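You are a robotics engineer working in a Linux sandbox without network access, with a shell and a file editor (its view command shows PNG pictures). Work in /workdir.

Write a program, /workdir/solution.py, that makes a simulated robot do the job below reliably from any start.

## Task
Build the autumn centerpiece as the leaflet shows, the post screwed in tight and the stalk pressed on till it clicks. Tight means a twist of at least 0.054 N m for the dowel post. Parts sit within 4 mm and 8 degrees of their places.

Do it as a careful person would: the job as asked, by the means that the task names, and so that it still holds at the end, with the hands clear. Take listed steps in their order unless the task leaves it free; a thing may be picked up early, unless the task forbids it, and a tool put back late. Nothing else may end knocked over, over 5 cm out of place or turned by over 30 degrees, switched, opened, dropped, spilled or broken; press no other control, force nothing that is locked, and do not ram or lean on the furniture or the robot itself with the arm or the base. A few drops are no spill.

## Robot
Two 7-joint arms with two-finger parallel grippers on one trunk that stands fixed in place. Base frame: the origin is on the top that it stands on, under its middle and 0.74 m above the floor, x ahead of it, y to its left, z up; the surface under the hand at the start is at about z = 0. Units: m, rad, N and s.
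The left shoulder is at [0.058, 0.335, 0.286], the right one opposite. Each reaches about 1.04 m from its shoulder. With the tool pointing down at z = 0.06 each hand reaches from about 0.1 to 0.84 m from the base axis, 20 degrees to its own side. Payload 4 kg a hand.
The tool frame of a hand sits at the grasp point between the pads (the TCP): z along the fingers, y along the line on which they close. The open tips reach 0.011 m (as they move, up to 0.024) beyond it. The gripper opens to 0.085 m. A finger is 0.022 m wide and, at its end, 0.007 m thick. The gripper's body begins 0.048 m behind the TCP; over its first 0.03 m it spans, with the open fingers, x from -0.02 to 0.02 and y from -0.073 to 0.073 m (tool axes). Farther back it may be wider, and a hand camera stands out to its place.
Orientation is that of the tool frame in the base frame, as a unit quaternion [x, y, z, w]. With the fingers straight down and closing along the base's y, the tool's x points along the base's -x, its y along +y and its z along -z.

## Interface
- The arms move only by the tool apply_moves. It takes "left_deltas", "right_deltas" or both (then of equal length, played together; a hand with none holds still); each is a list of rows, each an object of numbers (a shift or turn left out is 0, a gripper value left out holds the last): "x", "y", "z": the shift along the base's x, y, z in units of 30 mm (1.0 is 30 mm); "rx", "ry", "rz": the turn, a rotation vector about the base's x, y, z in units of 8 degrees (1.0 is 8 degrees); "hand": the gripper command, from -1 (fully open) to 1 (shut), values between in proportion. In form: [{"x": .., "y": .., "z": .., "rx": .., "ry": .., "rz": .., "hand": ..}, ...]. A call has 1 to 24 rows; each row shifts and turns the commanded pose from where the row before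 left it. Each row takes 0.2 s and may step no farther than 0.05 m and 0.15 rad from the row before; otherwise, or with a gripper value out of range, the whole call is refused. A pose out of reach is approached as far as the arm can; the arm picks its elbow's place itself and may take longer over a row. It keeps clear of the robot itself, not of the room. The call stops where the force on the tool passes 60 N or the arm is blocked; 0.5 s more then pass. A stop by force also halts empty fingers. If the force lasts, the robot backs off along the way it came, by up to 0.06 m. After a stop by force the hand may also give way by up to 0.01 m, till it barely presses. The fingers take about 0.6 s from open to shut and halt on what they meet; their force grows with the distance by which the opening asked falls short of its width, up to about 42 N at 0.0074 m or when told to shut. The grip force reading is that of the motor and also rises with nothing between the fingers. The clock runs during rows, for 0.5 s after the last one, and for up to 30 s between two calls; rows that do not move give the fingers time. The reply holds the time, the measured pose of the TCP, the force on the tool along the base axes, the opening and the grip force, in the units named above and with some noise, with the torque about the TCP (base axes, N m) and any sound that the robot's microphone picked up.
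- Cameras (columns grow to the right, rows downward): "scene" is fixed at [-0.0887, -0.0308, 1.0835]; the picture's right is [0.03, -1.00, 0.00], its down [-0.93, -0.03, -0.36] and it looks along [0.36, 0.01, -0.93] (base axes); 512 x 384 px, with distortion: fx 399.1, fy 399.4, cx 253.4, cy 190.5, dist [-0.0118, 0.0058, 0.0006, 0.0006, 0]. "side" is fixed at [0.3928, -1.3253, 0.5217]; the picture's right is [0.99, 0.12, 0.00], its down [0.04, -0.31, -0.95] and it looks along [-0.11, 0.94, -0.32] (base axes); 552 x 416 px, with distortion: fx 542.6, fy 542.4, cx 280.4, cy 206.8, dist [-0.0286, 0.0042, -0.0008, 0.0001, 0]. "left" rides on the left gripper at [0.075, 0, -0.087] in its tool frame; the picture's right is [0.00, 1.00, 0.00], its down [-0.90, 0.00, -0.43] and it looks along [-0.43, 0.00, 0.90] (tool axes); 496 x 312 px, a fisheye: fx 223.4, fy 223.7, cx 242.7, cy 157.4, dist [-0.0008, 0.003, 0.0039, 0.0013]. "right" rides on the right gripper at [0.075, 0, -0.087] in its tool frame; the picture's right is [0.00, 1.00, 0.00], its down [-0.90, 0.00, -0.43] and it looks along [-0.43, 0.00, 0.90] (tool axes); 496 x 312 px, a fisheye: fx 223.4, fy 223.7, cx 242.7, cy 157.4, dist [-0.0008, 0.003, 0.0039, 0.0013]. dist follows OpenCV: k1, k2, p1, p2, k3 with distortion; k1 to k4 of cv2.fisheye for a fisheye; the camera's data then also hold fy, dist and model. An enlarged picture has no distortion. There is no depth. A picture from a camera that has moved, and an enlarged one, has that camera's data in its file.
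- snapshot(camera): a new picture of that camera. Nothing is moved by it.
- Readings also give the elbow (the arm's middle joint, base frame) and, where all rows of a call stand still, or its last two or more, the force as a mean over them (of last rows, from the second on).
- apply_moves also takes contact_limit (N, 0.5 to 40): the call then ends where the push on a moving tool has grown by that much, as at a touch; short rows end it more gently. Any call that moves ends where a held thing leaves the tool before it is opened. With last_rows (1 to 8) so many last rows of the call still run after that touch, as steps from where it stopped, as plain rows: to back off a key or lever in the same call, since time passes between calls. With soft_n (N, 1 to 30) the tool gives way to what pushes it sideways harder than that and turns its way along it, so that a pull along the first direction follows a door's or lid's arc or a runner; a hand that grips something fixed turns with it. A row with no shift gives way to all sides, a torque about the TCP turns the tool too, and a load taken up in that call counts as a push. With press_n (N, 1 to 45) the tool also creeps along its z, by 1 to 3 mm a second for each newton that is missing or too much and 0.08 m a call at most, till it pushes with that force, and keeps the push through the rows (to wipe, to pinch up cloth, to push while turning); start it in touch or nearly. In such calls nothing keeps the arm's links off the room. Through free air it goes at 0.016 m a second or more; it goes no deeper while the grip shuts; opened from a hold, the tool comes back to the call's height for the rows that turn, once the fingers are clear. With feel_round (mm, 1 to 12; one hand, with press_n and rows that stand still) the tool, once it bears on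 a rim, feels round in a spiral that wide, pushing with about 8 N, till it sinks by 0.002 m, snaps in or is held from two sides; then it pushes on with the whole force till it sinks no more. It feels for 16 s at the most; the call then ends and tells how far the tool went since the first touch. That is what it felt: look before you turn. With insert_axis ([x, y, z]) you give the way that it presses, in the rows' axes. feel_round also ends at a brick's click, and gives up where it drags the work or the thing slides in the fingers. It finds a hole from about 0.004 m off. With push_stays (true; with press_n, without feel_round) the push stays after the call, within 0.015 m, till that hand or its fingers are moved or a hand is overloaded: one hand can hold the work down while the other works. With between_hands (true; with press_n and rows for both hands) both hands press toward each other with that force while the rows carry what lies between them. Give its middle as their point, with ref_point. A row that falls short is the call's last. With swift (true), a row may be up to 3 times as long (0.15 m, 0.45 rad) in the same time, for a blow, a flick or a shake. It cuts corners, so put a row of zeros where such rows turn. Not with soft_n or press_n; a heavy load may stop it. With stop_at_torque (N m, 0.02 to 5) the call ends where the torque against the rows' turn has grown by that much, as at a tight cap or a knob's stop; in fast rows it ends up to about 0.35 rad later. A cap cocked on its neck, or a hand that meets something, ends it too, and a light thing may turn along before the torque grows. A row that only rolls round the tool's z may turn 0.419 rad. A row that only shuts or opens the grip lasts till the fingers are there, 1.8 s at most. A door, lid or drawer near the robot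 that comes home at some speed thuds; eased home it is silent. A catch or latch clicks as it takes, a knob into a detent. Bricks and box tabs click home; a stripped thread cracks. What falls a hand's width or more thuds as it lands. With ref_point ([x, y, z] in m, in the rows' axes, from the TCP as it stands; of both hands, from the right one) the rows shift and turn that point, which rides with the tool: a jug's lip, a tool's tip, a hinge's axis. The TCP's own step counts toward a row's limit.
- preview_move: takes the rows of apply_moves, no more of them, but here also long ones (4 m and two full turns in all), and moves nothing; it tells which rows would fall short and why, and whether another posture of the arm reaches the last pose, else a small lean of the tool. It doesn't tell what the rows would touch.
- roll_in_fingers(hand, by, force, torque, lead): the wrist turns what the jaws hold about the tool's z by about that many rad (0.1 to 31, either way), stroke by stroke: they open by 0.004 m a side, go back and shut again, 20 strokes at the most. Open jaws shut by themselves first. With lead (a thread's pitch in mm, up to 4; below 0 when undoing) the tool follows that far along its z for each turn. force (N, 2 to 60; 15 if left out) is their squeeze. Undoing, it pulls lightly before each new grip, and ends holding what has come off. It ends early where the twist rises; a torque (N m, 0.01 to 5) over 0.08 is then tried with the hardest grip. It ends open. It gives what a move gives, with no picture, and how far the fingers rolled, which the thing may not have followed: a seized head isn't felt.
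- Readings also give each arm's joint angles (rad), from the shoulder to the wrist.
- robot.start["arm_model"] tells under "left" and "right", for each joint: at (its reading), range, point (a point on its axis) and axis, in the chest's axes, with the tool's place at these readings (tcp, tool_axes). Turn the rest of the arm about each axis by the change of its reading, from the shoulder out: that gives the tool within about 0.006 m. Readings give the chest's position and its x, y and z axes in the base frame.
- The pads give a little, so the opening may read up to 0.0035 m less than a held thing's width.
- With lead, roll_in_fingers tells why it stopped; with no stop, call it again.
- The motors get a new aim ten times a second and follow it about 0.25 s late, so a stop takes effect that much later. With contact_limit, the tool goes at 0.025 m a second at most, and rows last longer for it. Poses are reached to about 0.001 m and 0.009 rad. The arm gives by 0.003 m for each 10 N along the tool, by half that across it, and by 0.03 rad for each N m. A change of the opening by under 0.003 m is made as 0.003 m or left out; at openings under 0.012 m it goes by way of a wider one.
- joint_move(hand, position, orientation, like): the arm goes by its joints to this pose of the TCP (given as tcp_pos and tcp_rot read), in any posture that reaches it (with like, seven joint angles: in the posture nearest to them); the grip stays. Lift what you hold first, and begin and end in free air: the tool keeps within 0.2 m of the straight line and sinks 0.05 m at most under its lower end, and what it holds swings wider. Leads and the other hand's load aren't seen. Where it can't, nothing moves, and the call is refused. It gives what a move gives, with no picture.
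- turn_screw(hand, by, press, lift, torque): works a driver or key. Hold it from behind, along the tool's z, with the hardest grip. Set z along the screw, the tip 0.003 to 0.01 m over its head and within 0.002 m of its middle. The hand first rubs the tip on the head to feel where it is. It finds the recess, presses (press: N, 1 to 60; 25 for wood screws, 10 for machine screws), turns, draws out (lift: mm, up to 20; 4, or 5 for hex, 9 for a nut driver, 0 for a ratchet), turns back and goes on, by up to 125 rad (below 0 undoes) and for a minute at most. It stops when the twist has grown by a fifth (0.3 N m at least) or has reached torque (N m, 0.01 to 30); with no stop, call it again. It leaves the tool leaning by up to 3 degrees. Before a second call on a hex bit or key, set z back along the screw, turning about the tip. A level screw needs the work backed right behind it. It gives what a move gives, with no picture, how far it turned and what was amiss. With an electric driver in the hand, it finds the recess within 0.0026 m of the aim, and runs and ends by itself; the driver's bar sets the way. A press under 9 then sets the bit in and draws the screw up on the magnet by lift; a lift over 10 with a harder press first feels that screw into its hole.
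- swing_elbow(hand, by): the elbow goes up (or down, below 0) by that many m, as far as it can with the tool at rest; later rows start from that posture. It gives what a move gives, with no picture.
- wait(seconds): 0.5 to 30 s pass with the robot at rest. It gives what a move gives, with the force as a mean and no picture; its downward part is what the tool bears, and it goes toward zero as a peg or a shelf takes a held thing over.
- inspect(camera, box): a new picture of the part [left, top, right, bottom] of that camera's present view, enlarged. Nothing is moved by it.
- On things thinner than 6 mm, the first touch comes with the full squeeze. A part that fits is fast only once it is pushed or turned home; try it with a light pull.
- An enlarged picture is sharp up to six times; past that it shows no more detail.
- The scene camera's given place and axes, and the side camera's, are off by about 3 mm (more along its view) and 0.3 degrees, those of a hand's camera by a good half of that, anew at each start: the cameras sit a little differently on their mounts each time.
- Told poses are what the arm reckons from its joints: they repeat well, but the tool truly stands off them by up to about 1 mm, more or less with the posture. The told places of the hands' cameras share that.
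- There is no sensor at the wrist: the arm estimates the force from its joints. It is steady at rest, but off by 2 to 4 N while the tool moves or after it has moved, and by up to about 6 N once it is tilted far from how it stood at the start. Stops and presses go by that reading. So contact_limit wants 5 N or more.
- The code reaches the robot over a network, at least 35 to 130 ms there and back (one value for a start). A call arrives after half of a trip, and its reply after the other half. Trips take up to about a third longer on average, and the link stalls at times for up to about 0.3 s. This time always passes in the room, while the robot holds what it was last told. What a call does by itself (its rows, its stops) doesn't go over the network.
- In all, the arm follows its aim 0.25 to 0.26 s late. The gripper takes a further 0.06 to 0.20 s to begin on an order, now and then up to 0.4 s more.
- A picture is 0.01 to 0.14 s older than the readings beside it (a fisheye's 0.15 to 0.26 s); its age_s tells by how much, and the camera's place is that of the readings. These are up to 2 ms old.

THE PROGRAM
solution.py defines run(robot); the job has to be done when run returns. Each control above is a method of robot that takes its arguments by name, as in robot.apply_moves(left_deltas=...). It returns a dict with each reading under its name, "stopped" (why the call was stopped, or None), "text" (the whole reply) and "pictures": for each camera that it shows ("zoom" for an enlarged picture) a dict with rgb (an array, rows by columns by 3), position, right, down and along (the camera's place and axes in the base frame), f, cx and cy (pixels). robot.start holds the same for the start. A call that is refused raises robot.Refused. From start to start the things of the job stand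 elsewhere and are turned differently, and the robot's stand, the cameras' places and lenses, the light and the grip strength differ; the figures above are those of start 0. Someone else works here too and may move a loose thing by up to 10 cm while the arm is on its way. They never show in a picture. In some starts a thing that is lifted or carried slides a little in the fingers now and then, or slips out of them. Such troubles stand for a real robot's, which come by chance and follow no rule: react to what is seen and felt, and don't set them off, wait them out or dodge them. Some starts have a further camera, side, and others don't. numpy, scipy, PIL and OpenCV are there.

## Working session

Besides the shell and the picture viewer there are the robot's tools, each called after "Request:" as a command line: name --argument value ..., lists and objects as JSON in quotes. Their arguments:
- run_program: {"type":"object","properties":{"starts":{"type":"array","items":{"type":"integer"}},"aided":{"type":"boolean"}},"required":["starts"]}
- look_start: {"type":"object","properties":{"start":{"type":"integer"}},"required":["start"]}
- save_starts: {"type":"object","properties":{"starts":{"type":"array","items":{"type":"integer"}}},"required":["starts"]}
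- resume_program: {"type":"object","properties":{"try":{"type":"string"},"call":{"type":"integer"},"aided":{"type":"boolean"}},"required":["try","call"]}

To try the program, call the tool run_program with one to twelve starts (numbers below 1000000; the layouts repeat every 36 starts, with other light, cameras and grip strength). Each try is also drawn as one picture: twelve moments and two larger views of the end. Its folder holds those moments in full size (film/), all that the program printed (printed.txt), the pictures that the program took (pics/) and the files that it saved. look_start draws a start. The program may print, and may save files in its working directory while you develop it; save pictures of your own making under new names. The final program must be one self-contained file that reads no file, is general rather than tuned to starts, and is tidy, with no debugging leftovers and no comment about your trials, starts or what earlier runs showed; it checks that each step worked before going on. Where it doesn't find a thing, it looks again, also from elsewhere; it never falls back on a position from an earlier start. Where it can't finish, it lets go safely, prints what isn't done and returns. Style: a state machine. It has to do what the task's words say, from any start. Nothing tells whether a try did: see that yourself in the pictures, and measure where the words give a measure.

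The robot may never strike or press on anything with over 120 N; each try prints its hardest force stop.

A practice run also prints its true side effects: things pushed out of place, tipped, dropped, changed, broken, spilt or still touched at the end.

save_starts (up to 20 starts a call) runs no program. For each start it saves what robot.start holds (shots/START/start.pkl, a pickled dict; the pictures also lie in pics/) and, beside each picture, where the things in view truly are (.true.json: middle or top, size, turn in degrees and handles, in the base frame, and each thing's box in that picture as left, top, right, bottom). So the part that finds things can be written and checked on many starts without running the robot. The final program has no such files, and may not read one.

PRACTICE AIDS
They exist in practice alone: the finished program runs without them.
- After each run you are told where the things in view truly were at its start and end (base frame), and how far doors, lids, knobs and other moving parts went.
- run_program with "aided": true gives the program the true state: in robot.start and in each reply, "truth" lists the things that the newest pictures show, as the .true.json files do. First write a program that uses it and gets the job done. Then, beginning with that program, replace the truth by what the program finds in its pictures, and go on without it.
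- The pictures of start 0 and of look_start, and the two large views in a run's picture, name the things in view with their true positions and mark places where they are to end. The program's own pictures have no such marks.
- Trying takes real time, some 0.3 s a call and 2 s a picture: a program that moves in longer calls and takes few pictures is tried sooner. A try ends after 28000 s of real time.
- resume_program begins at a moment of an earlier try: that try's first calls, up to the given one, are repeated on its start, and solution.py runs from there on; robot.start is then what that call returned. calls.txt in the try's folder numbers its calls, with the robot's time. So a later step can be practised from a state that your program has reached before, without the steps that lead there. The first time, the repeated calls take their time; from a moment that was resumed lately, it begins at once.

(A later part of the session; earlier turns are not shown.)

```bash
cd /workdir && ls && wc -l src/*.py dev/*.py && cat dev/spy.py
```

```text
dev
m.png
m0.png
m1.png
pics
runs
shots
solution.py
src
start0
tt.py
tt.txt
    93 src/a_geo.py
   164 src/b_kit.py
    58 src/c0_colours.py
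   318 src/c_vision.py
   233 src/d1_room.py
   291 src/d2_find.py
   277 src/e_arm.py
   206 src/f_plan.py
   554 src/g_job.py
    30 dev/body.py
     5 dev/build.py
    16 dev/cast.py
    68 dev/collect.py
    45 dev/cstat.py
    35 dev/data.py
    19 dev/drop.py
     5 dev/ed.py
    15 dev/ends.py
    37 dev/exp1.py
    74 dev/exp2.py
    21 dev/exp3.py
    12 dev/exp4.py
    21 dev/exp5.py
    20 dev/exp6.py
    46 dev/geo.py
    20 dev/gripfig.py
    72 dev/h.py
    59 dev/lab.py
    69 dev/label.py
    11 dev/landings.py
    14 dev/mont.py
    26 dev/osurvey.py
    39 dev/prof.py
    37 dev/rv.py
    19 dev/slides.py
  2194 dev/sol.py
   100 dev/spy.py
     9 dev/st.py
    21 dev/stalks.py
    15 dev/stats.py
    22 dev/sum.py
    29 dev/t1.py
    13 dev/t10.py
    15 dev/t11.py
    19 dev/t12.py
    11 dev/t2.py
    11 dev/t3.py
    11 dev/t4.py
    39 dev/t5.py
    21 dev/t6.py
    17 dev/t7.py
     8 dev/t7r.py
    11 dev/t8.py
    15 dev/t9.py
    55 dev/train.py
    21 dev/truth.py
    11 dev/vm.py
    42 dev/vt.py
  5739 total
# practice-only recording: pictures, truth, fits, calls
import pickle,time,traceback,builtins
NAMES={'dowel post':POST,'large wooden leaf':LARGE_LEAF,'small wooden leaf':SMALL_LEAF,'orange wooden pumpkin':ORANGE,'lilac wooden pumpkin':LILAC,'cream wooden pumpkin':CREAM,'pegged pine cone':CONE,'candle holder':HOLDER,'red silk dahlia':RED,'yellow silk dahlia':YELLOW,'pink silk dahlia':PINK,'dinner candle':CANDLE,'centerpiece plank':PLANK}
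np.set_printoptions(precision=1,suppress=True,linewidth=220,floatmode='fixed')
class Spy: log=None; clock=0; B=None; state=''; n=0; truth=None; out=None; calls=0; t0=time.time(); depth=0
def log(*a):
    Spy.log=Spy.log or open('log.txt','w'); builtins.print('%5.0f'%Spy.clock,*a,file=Spy.log,flush=True)
def print(*a):
    log('!!!',*a); Spy.said+=1
    if a[0]=='SKIP': builtins.print(*a)
Spy.said=0; Spy.where=[]
def watch(T):
    B=Spy.B; busy=B.todo and Spy.state not in('choose','locate','search','survey','plan') and B.step.kind
    for t in T:
        kind=NAMES.get(t['name']); same=[w for w in Spy.where if w['name']==t['name']]; twins=2 if kind in(CONE,HOLDER,CANDLE) else 1
        d=[np.linalg.norm(np.subtract(w['centre'],t['centre'])) for w in same]
        if not same or (min(d)>0.03 and len(same)<twins): Spy.where.append(dict(t)); continue
        if kind is busy and (B.arm.load or Spy.state!='grasp'):
            if min(d)>0.003: min(same,key=lambda w:w.get('age',1e9) if twins>1 and 'age' in w and w['step']==B.step.name else 1e6+np.linalg.norm(np.subtract(w['centre'],B.part.middle))).update(t,age=0,step=B.step.name)
            continue
        w=same[int(np.argmin(d))]
        if min(d)>0.006 or abs(w.get('tilt',0)-t.get('tilt',0))>10:
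            if not any(p.kind is kind and np.linalg.norm(p.middle-t['centre'])<0.006 for p in B.room.built): log('    ~~ moved',t['name'],np.array(w['centre'])*1000,'->',np.array(t['centre'])*1000,'tilt',w.get('tilt'),t.get('tilt'),'yaw',w.get('yaw'),t.get('yaw'))
            w.update(t)
def keep(rec):
    Spy.out=Spy.out or open('rec.pkl','wb'); pickle.dump(rec,Spy.out); Spy.out.flush()
def pp(p): return (p.p,p.axes)
class Tap:
    def __init__(s,robot): s._r=robot; s.start=robot.start; s.Refused=robot.Refused
    def __getattr__(s,name):
        def f(**k):
            r=getattr(s._r,name)(**k); Spy.calls+=1; Spy.clock=r.get('clock',Spy.clock) or Spy.clock
            if r.get('truth') is not None and name=='inspect': Spy.truth=r['truth']; watch(Spy.truth)
            if name=='inspect': Spy.raw=r['pictures']['zoom']
            extra=[l for l in r['text'].split('\n') if l.strip() and not l.startswith(('clock','left_','right_','chest','stopped')) and not any(w in l for w in('joints allow','head pan','hardest press')) and name!='swing_elbow'] if name not in('inspect','preview_move') else []
            if name=='preview_move' and 'fall short' in r['text']: log('    preview:',r['text'][:150].replace('\n',' '))
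            elif name=='joint_move': log('    joint_move #%d'%Spy.calls,r['stopped'])
            elif r['stopped'] and name not in('preview_move','swing_elbow') or extra:
                a=Spy.B.arm.side; log('   ',name,'#%d'%Spy.calls,(r['stopped'] or '').split(';')[0].replace('the force on the tool changed by as much as was asked','touch')[:110],'|'.join(extra)[:160],'F',np.array(r[a+'_wrist_force']),'z %.1f'%(r[a+'_tcp_pos'][2]*1000))
            return r
        return f
_picture=Arm.picture
def picture(s,box,focus):
    P=_picture(s,box,focus); P.n=Spy.n; P.truth=Spy.truth; Spy.n+=1; B=Spy.B
    keep(dict(type='pic',n=P.n,state=Spy.state,step=B.step.name if B.todo else '',side=s.side,cast=s.cast,loose=[(p.kind.name,pp(p.pose)) for p in B.room.loose],png=cv2.imencode('.png',Spy.raw['rgb'])[1],pic={k:Spy.raw[k] for k in('f','cx','cy')},camera=pp(P.camera),tool=pp(P.tool),width=P.opening,focus=focus,truth=Spy.truth,load=P.load and (P.load.kind.name,pp(P.load.pose)),built=[(p.kind.name,pp(p.pose)) for p in B.room.built],plank=B.room.plank and pp(B.room.plank),trays={k:pp(t) for k,t in B.room.trays.items()},leaflet=B.room.leaflet and pp(B.room.leaflet)))
    return P
Arm.picture=picture
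def vs_truth(kind,pose,T):
    m=pose.out([0,0,0.054 if kind is CANDLE else kind.height/2]); c=[t for t in T or [] if NAMES.get(t['name']) is kind]
    if not c: return 'at %s tilt %.0f'%(m*1000,np.degrees(np.arccos(pose.axis[2])))
    t=min(c,key=lambda t:np.linalg.norm(m-t['centre']))
    return 'err %s tilt %.0f/%d'%((m-t['centre'])*1000,np.degrees(np.arccos(np.clip(pose.axis[2],-1,1))),t['tilt'])
_fit_part=fit_part; FITS=[]
def fit_part(kind,pose,motions,pictures,*a,**k):
    f=_fit_part(kind,pose,motions,pictures,*a,**k); FITS.append((kind,f,pictures)); return f
def note(tag,kind,pose):
    c=[x for x in FITS if x[0] is kind]; k,f,P=min(c[::-1],key=lambda x:np.linalg.norm(x[1].pose.p-pose.p))
    keep(dict(type='fit',tag=tag,kind=kind.name,pose=pp(f.pose),pics=[p.n for p in P],support=f.support,fill=f.fill,state=Spy.state))
    log('   ',tag,kind.name,'pics',[p.n for p in P],'%.2f(%.2f)+%.2f'%(f.support,f.weakest,f.fill),vs_truth(kind,f.pose,P[-1].truth)); FITS.clear()
def spy(name,after=None,is_state=True):
    old=getattr(Builder,name)
    def f(s,*a,**k):
        if is_state:
            Spy.state=name
            if name=='choose' and s.todo: log('==',s.step.name,'#%d'%Spy.calls,'real %.0f'%(time.time()-Spy.t0))
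            elif name in('search','resurvey','recover','set_down','leave','press','screw'): log('  ',name,'#%d'%Spy.calls)
        before=s.arm.load and s.arm.load.pose
        try: r=old(s,*a,**k)
        except Trouble:
            if FITS and name in('grasp','see_load','see_guide','locate','check'): note('FAILED',FITS[-1][0],FITS[-1][1].pose)
            raise
        if after: after(s,before)
        return r
    f.__name__=name; setattr(Builder,name,f)
def after_survey(s,_):
    for p in s.room.loose:
        c=[x for x in FITS if x[1].pose is p.pose][0]; log('    survey',p.kind.name,'%.2f'%c[1].score,vs_truth(p.kind,p.pose,[t for P in c[2] for t in P.truth or []]))
    log('    missing',[k.name for k in s.missing()],'cast',s.left.cast*100,s.right.cast*100); FITS.clear()
def after_load(s,before):
    now=s.arm.load.pose; note('load d%s %.1fdeg'%((now.p-before.p)*1000,np.degrees(np.arccos(min(1,now.axis@before.axis)))),s.arm.load.kind,s.arm.held().pose)
def after_guide(s,_): note('guide',s.step.guide,FITS[-1][1].pose)
def after_plan(s,_):
    g=s.part.pose.inverse()@s.pick.pose; log('    plan',s.arm.side,'stopover' if s.stopover else '','tilt %.0f'%np.degrees(np.arctan2(-g.axes[2,0],-g.axes[2,2])),'price %.1f w %.0f'%(s.pick.grip.price,s.pick.grip.width*1000),'cost %.1f+%.1f open %.0f drop %.0f'%(s.pick.cost,s.place.cost,s.pick.opening*1000,s.place.drop*1000),'#%d'%Spy.calls)
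def after_depth(s,_):
    if s.arm.load: log('    %s foot z %.1f'%(Spy.state,s.arm.held().pose.p[2]*1000),'F',s.arm.force,'w %.1f'%(s.arm.width*1000),'#%d'%Spy.calls)
for n in('calibrate','done','resurvey','choose','search','grasp','carry','screw','press','release','set_down','leave','recover'): spy(n)
spy('survey',after_survey); spy('locate',lambda s,_:note('locate',s.part.kind,s.part.pose)); spy('plan',after_plan)
spy('insert',after_depth); spy('lower',after_depth); spy('check',lambda s,_:note('check',FITS[-1][0],FITS[-1][1].pose))
spy('see_load',after_load,False); spy('see_guide',after_guide,False)
TRIES=4
_finish=Builder.finish
def finish(s):
    if not s.todo or s.todo[0].kind is POST: return _finish(s)
    print('SKIP',s.step.name); s.todo.pop(0); s.troubles=0; s.last_seen=None; return s.choose
Builder.finish=finish
def run(robot):
    Spy.B=Builder(Tap(robot))
    try: Spy.B.run()
    except Exception: log(traceback.format_exc()); raise
    log('END',len(Spy.B.todo),'real %.0f'%(time.time()-Spy.t0))
```

```bash
cd /workdir && cat src/g_job.py
```

```text
# ---------------------------------------------------------------- the job

@dataclass
class Step:
    kind: Kind
    hole: str
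    foot: float     # the height of its foot when it sits
    guide: Kind     # what it goes into or onto

    @property
    def name(self):
        return f'{self.kind.name} at {self.hole}'

    @property
    def mouth(self):
        """The height of its foot when it begins to enter."""
        return {PLANK: 0.031, POST: 0.159, HOLDER: 0.053}[self.guide]

    def seat(self, room):
        return room.plank @ Pose([HOLES[self.hole][0] * MM, HOLES[self.hole][1] * MM, self.foot])


STEPS = [Step(kind, hole, foot * MM, guide) for kind, hole, foot, guide in (
    (POST, 'post', 21, PLANK), (LARGE_LEAF, 'post', 31, POST), (ORANGE, 'post', 36, POST),
    (SMALL_LEAF, 'post', 78, POST), (LILAC, 'post', 83, POST), (CREAM, 'post', 118, POST), (STALK, 'post', 146, POST),
    (CONE, 'cone left', 14, PLANK), (CONE, 'cone right', 14, PLANK),
    (HOLDER, 'holder left', 21, PLANK), (HOLDER, 'holder right', 21, PLANK),
    (YELLOW, 'dahlia middle', 15, PLANK), (RED, 'dahlia left', 15, PLANK), (PINK, 'dahlia right', 15, PLANK),
    (CANDLE, 'holder left', 35, HOLDER), (CANDLE, 'holder right', 35, HOLDER))]
TRIES = 10                       # troubles that one step may run into
NUDGES = [(0.0, 0.0)] * 2 + [radius * heading(np.array(angle * DEG))[:2] for radius, angles in
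                             ((1.5 * MM, (0, 180, 60, 240, 120, 300)), (3 * MM, (0, 180, 90, 270))) for angle in angles]


class PlankMoved(Trouble):
    """What a part is to enter wasn't seen at its place."""


class PartMoved(Trouble):
    """A part wasn't seen between the open fingers."""


class Builder:
    """The state machine. Each state is a method that does its part and returns the next state."""

    def __init__(self, robot):
        self.robot, self.room = robot, Room()
        self.left, self.right = Arm(robot, 'left'), Arm(robot, 'right')
        self.left.other, self.right.other = self.right, self.left
        self.arm = self.right
        self.todo, self.random = list(STEPS), np.random.default_rng(0)
        self.trouble, self.troubles = None, 0      # the last one, and how many there were in this step
        self.part = None             # the loose part that is next
        self.steady = False          # whether a second close look found it unmoved
        self.last_seen = None        # the point from which it went missing
        self.views = []              # close pictures of it, later of where it is to go
        self.rim_offset = 0.0        # how much higher than it is the hand's camera sees that place
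        self.pick = self.place = None
        self.stopover = None         # where it is to be set down first, if anywhere

    def run(self):
        state = self.calibrate
        while state is not None and self.troubles < 2 * TRIES:
            try:
                state = state()
            except (Trouble, self.robot.Refused) as trouble:
                print(f'{state.__name__}: {trouble}')
                self.trouble, self.troubles = trouble, self.troubles + 1
                state = self.recover
        for step in self.todo:
            print(f'not done: {step.name}')

    @property
    def step(self):
        return self.todo[0]

    @property
    def seat(self):
        return self.stopover or self.step.seat(self.room)

    # ------------------------------------------------------------ states that find things

    def calibrate(self):
        for arm in (self.left, self.right):
            arm.calibrate()
        return self.survey

    def survey(self):
        """Finds the trays, the plank, the leaflet and the parts from high above."""
        room, shots = self.room, {self.left: [], self.right: []}
        for arm, y in ((self.right, -0.33), (self.left, 0.03), (self.left, 0.24), (self.right, -0.12)):
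            shots[arm] += self.look_down(arm, y)
        for arm, beyond, covered in ((self.left, 0.09, 0.34), (self.right, -0.17, 0.38)):
            y = find_tray(arm.side, shots[self.left] + shots[self.right]).pose.p[1] + beyond
            if abs(y) > covered:
                shots[arm] += self.look_down(arm, y)
        pictures = shots[self.left] + shots[self.right]
        for arm in shots:
            arm.cast = colour_cast(find_tray(arm.side, pictures).pose, shots[arm])
            for picture in shots[arm]:
                picture.recast(arm.cast)
        trays, plank = {arm.side: find_tray(arm.side, pictures) for arm in shots}, find_plank(pictures)
        if plank.score < SEEN or min(found.score for found in trays.values()) < SEEN - 0.15:
            raise Trouble('the plank or a tray was not found')
        room.trays, room.plank = {side: found.pose for side, found in trays.items()}, plank.pose
        room.leaflet = find_leaflet(room, pictures)
        take_stock(self.missing(), pictures, room)
        self.park(self.left)
        return self.choose

    def resurvey(self):
        """Finds the plank anew when a hole or the post wasn't where it should be."""
        room, arm = self.room, self.arm
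        pictures = [picture for by in (-0.12, 0.04) for picture in self.look_down(arm, room.plank.p[1] + by * arm.sign)]
        found = find_plank(pictures)
        if found.score > SEEN:
            reversed_ = found.pose.axes[:, 0] @ room.plank.axes[:, 0] < 0
            room.move_plank(found.pose @ Pose([0, 0, 0], spin(np.pi * reversed_ * UP)))
        return self.carry

    def choose(self):
        """Picks the part for the next step; of two alike, the one on the side of its hole."""
        if not self.todo:
            return self.finish
        self.stopover = None
        candidates = [part for part in self.room.loose if part.kind is self.step.kind]
        if not candidates:
            return self.search
        if self.part not in candidates:
            sides = [step.seat(self.room).p[1] for step in self.todo if step.kind is self.step.kind]
            self.part = max(candidates, key=lambda part: (sides[0] - np.mean(sides)) * part.middle[1])
        return self.locate

    def search(self):
        """Looks for a missing part from one place after another."""
        start = self.seat.p if self.last_seen is None else self.last_seen
        points = [np.array([x, y, 0.02]) for x in (0.1, 0.3, 0.5) for y in np.arange(-0.65, 0.5, 0.22)]
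        for point in sorted([np.r_[start[:2], 0.02]] + points, key=lambda point: np.linalg.norm((point - start)[:2])):
            viewpoint = self.viewpoint(point, 0.36, np.roll([0, 15, 30], -self.troubles) * DEG)
            if viewpoint is not None:
                self.arm.travel(viewpoint, self.room, OPEN)
                self.keep_track(self.arm.look(point, 0.25))
                if any(part.kind is self.step.kind for part in self.room.loose):
                    return self.choose
        self.room.mirages.clear()
        raise Trouble(f'the {self.step.kind.name} is nowhere to be seen')

    def locate(self):
        """Takes the part's exact pose from two close looks."""
        room, part, kind = self.room, self.part, self.part.kind
        point, former = part.pose.out(kind.bulk), replace(part)
        self.views = self.look_twice(part)
        fits = self.seen_near(part, [best_fit(kind, [part.pose], self.views, room)])
        if fits:
            part.pose = max(fits, key=likelihood).pose
            self.steady = isinstance(self.trouble, PartMoved) and overlap(part, former, 0.002)
        else:
            room.loose.remove(part)
            room.mirages.append(part)
            self.last_seen = point
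        take_stock(self.missing(), self.views, room)
        self.keep_track(self.arm.look(point, 0.2))
        if part not in room.loose:
            raise Trouble(f'the {kind.name} is not where it was')
        return self.plan

    def plan(self):
        """Chooses an arm and a grip that bring the part to its seat, or else to where a better grip is to be had."""
        room, part, seat = self.room, self.part, self.seat
        arms, good = (self.arm, self.arm.other), grips_of(part.kind)
        for arm in arms:
            if self.adopt(arm, plans(arm, room, part, seat, pick_options(arm, room, part, good)), 12):
                return self.grasp
        picks = {arm: list(pick_options(arm, room, part, grips_of(part.kind, awkward=True))) for arm in arms}
        for limit in (18 + 3 * self.troubles, np.inf):
            for arm in arms:
                direct = [ways for ways in picks[arm] if ways[0].grip.width == part.kind.width]
                if self.adopt(arm, plans(arm, room, part, seat, direct), limit):
                    return self.grasp
            for arm in arms:
                places = stopovers(arm, room, part)
                for stopover in self.random.permutation(places) if self.troubles > 1 else places:
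                    ways = [way for way in plans(arm, room, part, stopover, picks[arm][:12]) if way.cost < 2 * limit]
                    rested = Part(part.kind, stopover)
                    onward = (plans(hand, room, rested, seat, pick_options(hand, room, rested, good)) for hand in arms)
                    if ways and (limit == np.inf or any(more and more[0].cost < 12 for more in onward)):
                        if self.adopt(arm, ways, np.inf):
                            self.stopover = stopover
                            return self.grasp
        raise Trouble(f'no grip on the {part.kind.name} was found')

    # ------------------------------------------------------------ states that move parts

    def grasp(self):
        arm, part, kind, pick = self.arm, self.part, self.part.kind, self.pick.pose
        away = unit(UP - pick.axes[:, 1] * pick.axes[2, 1])
        height = max(prism[-1] for prism in part_prisms(part)) - pick.out(hand_balls(OPEN)[:, :3])[:, 2].min()
        arm.travel(pick.shifted(max(height + 0.015, 0.03) * away), self.room, self.pick.opening)
        view, blockers = arm.look(part.middle, kind.size + 0.012), self.room.blockers(kind, part.pose.out(kind.bulk))
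        if self.room.in_view(part, view) > 0.4 and not self.steady:
            now = fit_part(kind, part.pose, freedom((3, 3, 0.7)), [view], blockers=blockers)
            if now.score < SEEN - 0.1 or np.linalg.norm(now.pose.p - part.pose.p) > 0.004:
                raise PartMoved(f'the {kind.name} has moved')
            motions = 0.25 * resting_freedom(kind, part.pose)
            pose = fit_part(kind, part.pose, motions, self.views + [view], blockers=blockers).pose
            pick, part.pose = pick.shifted(pose.out(kind.grip_at * UP) - part.pose.out(kind.grip_at * UP)), pose
        arm.go(pick.shifted(0.014 * away), contact_limit=TOUCH)
        arm.go(pick.shifted(pick.p + 0.014 * away - arm.pose.p), contact_limit=TOUCH)
        arm.set_fingers(0)
        if not self.holds_it():
            arm.set_fingers(self.pick.opening)
            raise Trouble(f'the fingers missed the {kind.name}')
        inside = arm.pose.inverse() @ part.pose
        arm.load = Part(kind, inside.shifted([0, -inside.out(kind.grip_at * UP)[1], 0]))
        self.room.loose.remove(part)
        if kind in (POST, STALK) and self.at_seat(part) and self.stopover is None:
            return self.lower if kind is POST else self.press
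        arm.go(arm.aim.raised(0.035), 0.01)
        self.see_load(anew=not kind.flat)
        return self.carry

    def carry(self):
        """Brings the part over its place and, on the way, takes two looks at what it is to enter."""
        arm, room = self.arm, self.room
        self.choose_place()
        if self.stopover is not None:
            arm.travel(arm.clear_of(room, self.place.pose.raised(0.02)), room)
            self.see_load()
            return self.set_down
        self.views = []
        for side in (1, -1):
            for peek in peeks(arm, room, self.entry().raised(0.02), self.mouth(), side)[:9:2]:
                if arm.reaches(room, peek):
                    arm.travel(peek, room)
                    self.views.append(arm.look(self.mouth(), 0.07))
                    break
        self.see_guide(4)
        self.see_load()
        self.choose_place()
        arm.travel(arm.clear_of(room, self.entry().raised(0.014), 0.003), room)
        arm.go(self.entry().raised(0.014), contact_limit=TOUCH)
        return self.insert

    def insert(self):
        """Feels for the hole; where the part lands on the rim it looks again and tries a little to one side."""
        arm, step = self.arm, self.step
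        arm.clicks = 0
        self.views.append(self.see_load())
        self.see_guide(1.5)
        for attempt, (along, across) in enumerate(NUDGES):
            entry = self.entry()
            if np.linalg.norm(rotvec(entry.axes @ self.place.pose.axes.T)) > 6 * DEG:
                raise Trouble(f'the {step.kind.name} has turned in the fingers')
            sideways = unit(entry.axes[:, 1] * [1, 1, 0])
            entry = entry.shifted(across * sideways + along * np.cross(UP, sideways))
            entry = arm.dock(entry, 0.005 if attempt else 0.012, arm.load.pose.p)
            self.push(entry.raised(-0.009), 0.0015, TOUCH if step.kind.peg and attempt < 2 else PUSH)
            if self.depth() > 0.005:
                return self.press if step.kind is STALK else self.lower
            self.views.append(self.see_load(standing=step.guide is not POST))
            self.see_guide(1.5)
            arm.go(arm.aim.raised(0.008))
        raise Trouble(f'the {step.kind.name} does not go in')

    def lower(self):
        """Guides the part down till it sits."""
        arm, step, drop = self.arm, self.step, self.place.drop
        for gap, pace in ((0.004, 0.005), (-0.004 if step.kind.enters and not drop else 0.0, 0.002)):
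            down = step.foot + drop + gap - arm.held().pose.p[2]
            if down < -0.001 and self.push(arm.aim.raised(down), pace, PUSH):
                break
        if arm.held().pose.p[2] > step.foot + drop + 0.0055:
            self.see_load(standing=step.guide is not POST)
            raise Trouble(f'the {step.kind.name} sticks on its way down')
        if step.kind is not POST:
            return self.release
        return self.screw if arm.pose.axis[2] < -np.cos(3 * DEG) else self.leave

    def screw(self):
        """Turns the post in till the twist holds twice in a row."""
        arm, stops = self.arm, 0
        for _ in range(8):
            by, force, torque = (2, 25, 0.08) if stops else (20, 15, 0.07)
            reply = arm.call('roll_in_fingers', hand=arm.side, by=by, force=force, torque=torque, lead=1.0)
            stops = stops + 1 if 'twist' in (reply['stopped'] or '') else 0
            if stops == 2:
                return self.release
        raise Trouble('the post does not get tight')

    def press(self):
        """Presses the stalk on till it clicks."""
        arm = self.arm
        for force in (22, 30, 38):
            if not arm.clicks:
                self.push(arm.aim.raised(self.step.foot - 0.012 - arm.held().pose.p[2]), 0.002, force)
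        if not arm.clicks:
            raise Trouble('the stalk does not click')
        return self.release

    def release(self):
        """The post and the stalk were checked by their twist and click; the others get a look."""
        self.let_go(Part(self.step.kind, self.seat))
        return self.done if self.step.kind in (POST, STALK) else self.check

    def check(self):
        """Looks whether the part sits where it should; in doubt, twice more and for any pose that fits better."""
        room, kind = self.room, self.step.kind
        part = self.part = Part(kind, self.seat)
        room.loose.append(part)
        found = self.see_seated(part, [self.arm.look(part.middle, kind.size + 0.015)], 1)
        if found.support < SEEN or not sits(found, part):
            self.views = self.look_twice(part)
            found = self.see_seated(part, self.views, 1)
            rivals = self.seen_near(part, [self.see_seated(part, self.views, 4)])
            found = max([found] + [rival for rival in rivals if rival.support > found.support + 0.1], key=likelihood)
        if not sits(found, part):
            raise Trouble(f'the {kind.name} does not sit')
        room.loose.remove(part)
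        return self.done

    def done(self):
        self.room.built.append(Part(self.step.kind, self.seat))
        self.todo.pop(0)
        self.trouble, self.troubles, self.last_seen = None, 0, None
        return self.choose

    def set_down(self):
        """Stands or lays the part on its stopover."""
        self.choose_place()
        self.push(self.place.pose.raised(-0.006 if self.place.drop == 0 else 0.0), 0.004, TOUCH)
        return self.leave

    def leave(self):
        """Lets go of the part where it rests, to take it anew."""
        self.part = self.arm.held()
        self.let_go(self.part)
        self.room.loose.append(self.part)
        self.troubles += 1
        return self.choose if self.troubles <= TRIES else self.finish

    def recover(self):
        """Gets the hand clear after a trouble, and takes up the step again or gives up."""
        arm, room = self.arm, self.room
        arm.call('wait', seconds=1.0)
        lost = arm.load is not None and not self.holds_it()
        if lost:
            self.last_seen, arm.load = arm.held().middle, None
        arm.slide(arm.clear_of(room, arm.pose), 0.015)
        if room.plank is None:
            return self.survey if self.troubles <= TRIES else None
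        for hand in (arm, arm.other):
            if hand.tangled():
                hand.unwind(room.parking(hand).raised(0.09))
        if self.troubles > TRIES:
            self.stopover = arm.load and self.resting_place()
            return self.finish if arm.load is None else self.carry
        if lost and self.stopover is None and np.linalg.norm((self.last_seen - self.seat.p)[:2]) < 0.01:
            if self.step.kind not in (POST, STALK):
                return self.check
            room.loose.append(Part(self.step.kind, self.seat.raised(0.003)))
        if arm.load is None:
            return self.choose
        return self.resurvey if isinstance(self.trouble, PlankMoved) else self.carry

    def finish(self):
        for arm in (self.arm, self.arm.other):
            self.park(arm)

    # ------------------------------------------------------------ what the states share

    def missing(self):
        """The kinds still to be built that are neither known to lie somewhere nor in the hand."""
        kinds = [step.kind for step in self.todo]
        for part in self.room.loose + [self.arm.load] * (self.arm.load is not None):
            if part.kind in kinds:
                kinds.remove(part.kind)
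        return kinds

    def keep_track(self, picture):
        """Forgets loose parts that are gone from where the picture shows their places, and looks for missing ones."""
        room = self.room
        for part in list(room.loose):
            if room.in_view(part, picture) > 0.9 and fill_of(part, [picture]) < 0.15:
                if fit_resting(part.kind, part.pose, freedom((2, 2, 2)), [picture], room).support < 0.8:
                    room.loose.remove(part)
        take_stock(self.missing(), [picture], room)

    def seen_near(self, part, fits):
        """Of these fits and new ones, those near a part that both close pictures bear out, by colour or by edges."""
        kind, kept = part.kind, []
        for found in fits + sightings(kind, self.views, self.room, 2, stereo=True):
            seen = Part(kind, found.pose)
            fill = min(fill_of(seen, [view]) for view in self.views)
            borne_out = found.weakest + 0.6 * fill > SEEN - 0.05 and (fill > 0.3 or found.weakest > 0.85)
            if borne_out and found.score > SEEN and overlap(seen, part, 0.04):
                kept.append(found)
        return kept

    def look_down(self, arm, y):
        axes = tool_axes(arm.sign * 90 * DEG, -9 * DEG)
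        x = 0.31 - 0.03 * (self.troubles % 3)
        arm.travel(Pose([x, y, 0.47] - axes @ arm.mount.p, axes), self.room)
        return arm.look_wide()

    def look_twice(self, part):
        """Two close pictures of a part from a stride apart."""
        point, views = part.pose.out(part.kind.bulk), []
        leans = np.array([30, 15, 42, 0]) * DEG
        viewpoint = (self.viewpoint(point, 0.18 + part.kind.size, leans, STRIDE, part)
                     or self.viewpoint(point, 0.28 + part.kind.size, leans, STRIDE, part))
        if viewpoint is None:
            raise Trouble(f'there is no place from which to look at the {part.kind.name}')
        for side in (1, -1):
            self.arm.travel(viewpoint.shifted(side * STRIDE * viewpoint.axes[:, 1]), self.room, OPEN)
            views.append(self.arm.look(point, part.kind.size + 0.018))
        return views

    def park(self, arm):
        if np.linalg.norm(arm.pose.p - self.room.parking(arm).p) > 0.01:
            arm.travel(self.room.parking(arm), self.room)

    def use(self, arm):
        if arm is not self.arm:
            self.park(self.arm)
            self.arm = arm

    def viewpoint(self, point, distance, leans, stride=0.0, subject=None):
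        """A pose from which to look at a point, for the arm on that side if it can."""
        on_left = point[1] > np.mean([tray.p[1] for tray in self.room.trays.values()])
        for arm in (self.left, self.right) if on_left else (self.right, self.left):
            for pose in viewpoints(arm, self.room, point, distance, leans, stride, subject):
                self.use(arm)
                first, second = (pose.shifted(side * stride * pose.axes[:, 1]) for side in (1, -1))
                if arm.reaches(self.room, first, second):
                    return pose
        return None

    def adopt(self, arm, ways, limit):
        """Takes the best plan within a cost that the arm can follow; after troubles it varies its choice."""
        ways = sorted((way for way in ways if way.cost < limit),
                      key=lambda way: way.cost + max(self.troubles - 1, 0) * self.random.random())
        for way in ways[:3] + ways[3::4][:8]:
            self.use(arm)
            if arm.reaches(self.room, way.pick.pose) and arm.reaches(self.room, way.pick.pose, way.place.pose):
                self.pick, self.place = way.pick, way.place
                return True
        return False

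    def places_for(self, seat):
        """The ways to hold the hand at a seat, for the way that the part now lies in it."""
        grip = replace(self.pick.grip, pose=self.arm.load.pose.inverse())
        return place_options(self.arm, self.room, self.arm.load.kind, grip, seat, gap=-0.0015)

    def choose_place(self):
        arm, former = self.arm, self.place.pose
        options = self.places_for(self.seat)
        options.sort(key=lambda option: option.cost + 3 * np.linalg.norm(rotvec(option.pose.axes @ former.axes.T)))
        for option in options[:3] + options[3::5][:6]:
            if arm.reaches(self.room, option.pose):
                self.place = option
                return
        self.stopover = self.resting_place()
        raise Trouble(f'the {arm.load.kind.name} cannot be brought to its place in this grip')

    def resting_place(self):
        poses = [pose for pose in stopovers(self.arm, self.room, self.arm.held(), anyhow=True) if self.places_for(pose)]
        if not poses:
            raise Trouble(f'there is no place to set the {self.arm.load.kind.name} down')
        return poses[0] if self.stopover is None else poses[self.random.integers(len(poses))]

    def mouth(self):
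        return np.r_[self.seat.p[:2], self.step.mouth]

    def depth(self):
        """How far the held part has entered."""
        return self.step.mouth - self.arm.held().pose.p[2]

    def entry(self):
        """The tool's pose at which the held part stands upright with its foot at the mouth."""
        load = self.arm.load.pose
        axes = leaning(self.place.pose.axes @ load.axis).T @ self.place.pose.axes
        return Pose(self.mouth() - axes @ load.p, axes)

    def at_seat(self, part):
        off = self.seat.into(part.pose.p)
        return np.hypot(*off[:2]) < 0.004 and off[2] < 0.009 and part.pose.axis[2] > np.cos(8 * DEG)

    def holds_it(self):
        return abs(self.arm.width - self.pick.grip.width) < 0.0065

    def push(self, target, step, force):
        """Moves the held part toward a target. Returns whether it met that force on the way."""
        reply = self.arm.slide(target, step, contact_limit=force)
        if not self.holds_it() or 'left the tool' in (reply['stopped'] or ''):
            raise Trouble(f'the {self.arm.load.kind.name} has slipped')
        return bool(reply['stopped'])

    def see_load(self, standing=False, anew=False):
        """Looks how the part lies in the fingers; it may be known to stand on its hole's rim. Returns the picture."""
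        arm, kind = self.arm, self.arm.load.kind
        view = arm.look(arm.held().middle, kind.size + 0.02)
        guess = view.tool @ arm.load.pose
        if standing:
            best = fit_held(kind, guess.raised(self.step.mouth + self.rim_offset - guess.p[2]), view, 0.8, 0.3, 4)
        else:
            best = find_held(kind, guess, view, anew)
        if best.support < 0.5:
            raise Trouble(f'the {kind.name} is not seen in the fingers')
        arm.load.pose = view.tool.inverse() @ best.pose
        return view

    def see_guide(self, doubt):
        """Finds what the part is to enter in the close pictures, and moves the plank's pose along with it."""
        room, kind, mouth = self.room, self.step.guide, self.mouth()
        guides = [part for part in room.built + room.boards() if part.kind is kind]
        guide = min(guides, key=lambda part: np.linalg.norm(part.middle - mouth))
        motions = freedom((doubt, doubt, 0.8), (0, 0, 0.25 * doubt * kind.flat))
        views = self.views[:2] + self.views[2:][-1:]
        found = fit_part(kind, guide.pose, motions, views, mouth, self.blockers(guide), 1.5)
        hidden = found.pose is guide.pose
        if found.support < 0.5 and not hidden:
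            raise PlankMoved(f'the {kind.name} is not where it was')
        self.rim_offset = found.pose.p[2] - guide.pose.p[2]
        room.move_plank(found.pose @ guide.pose.inverse() @ room.plank)

    def blockers(self, subject):
        return [part for part in self.room.built + [Part(PLANK, self.room.plank)] if part.kind is not subject.kind]

    def see_seated(self, part, views, doubt):
        motions = doubt * freedom((1.2, 1.2, 2), (1.5, 1.5, 2 * part.kind.flat))
        return fit_part(part.kind, part.pose, motions, views, blockers=self.blockers(part))

    def let_go(self, part):
        """Opens and lifts the fingers straight off the part."""
        arm = self.arm
        arm.set_fingers(max(self.place.opening, min(arm.width + 0.008, OPEN)))
        arm.load = None
        lowest = arm.pose.out(hand_balls(OPEN)[:, :3])[:, 2].min()
        top = max([prism[-1] for prism in part_prisms(part)] + [self.step.mouth * (self.stopover is None)])
        arm.go(arm.aim.raised(max(top + 0.015 - lowest, 0.03)), 0.015)


def sits(found, part):
    """Whether a fit shows a part on its seat, upright and, if it is a leaf, lengthwise."""
    off = found.pose.out(part.kind.bulk) - part.pose.out(part.kind.bulk)
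    lengthwise = abs(found.pose.axes[:, 0] @ part.pose.axes[:, 0]) if part.kind.flat else 1
    return (found.score > SEEN and np.linalg.norm(off[:2]) < 0.005 and abs(off[2]) < 0.004
            and min(found.pose.axis[2], lengthwise) > np.cos(7 * DEG))


def run(robot):
    Builder(robot).run()
```

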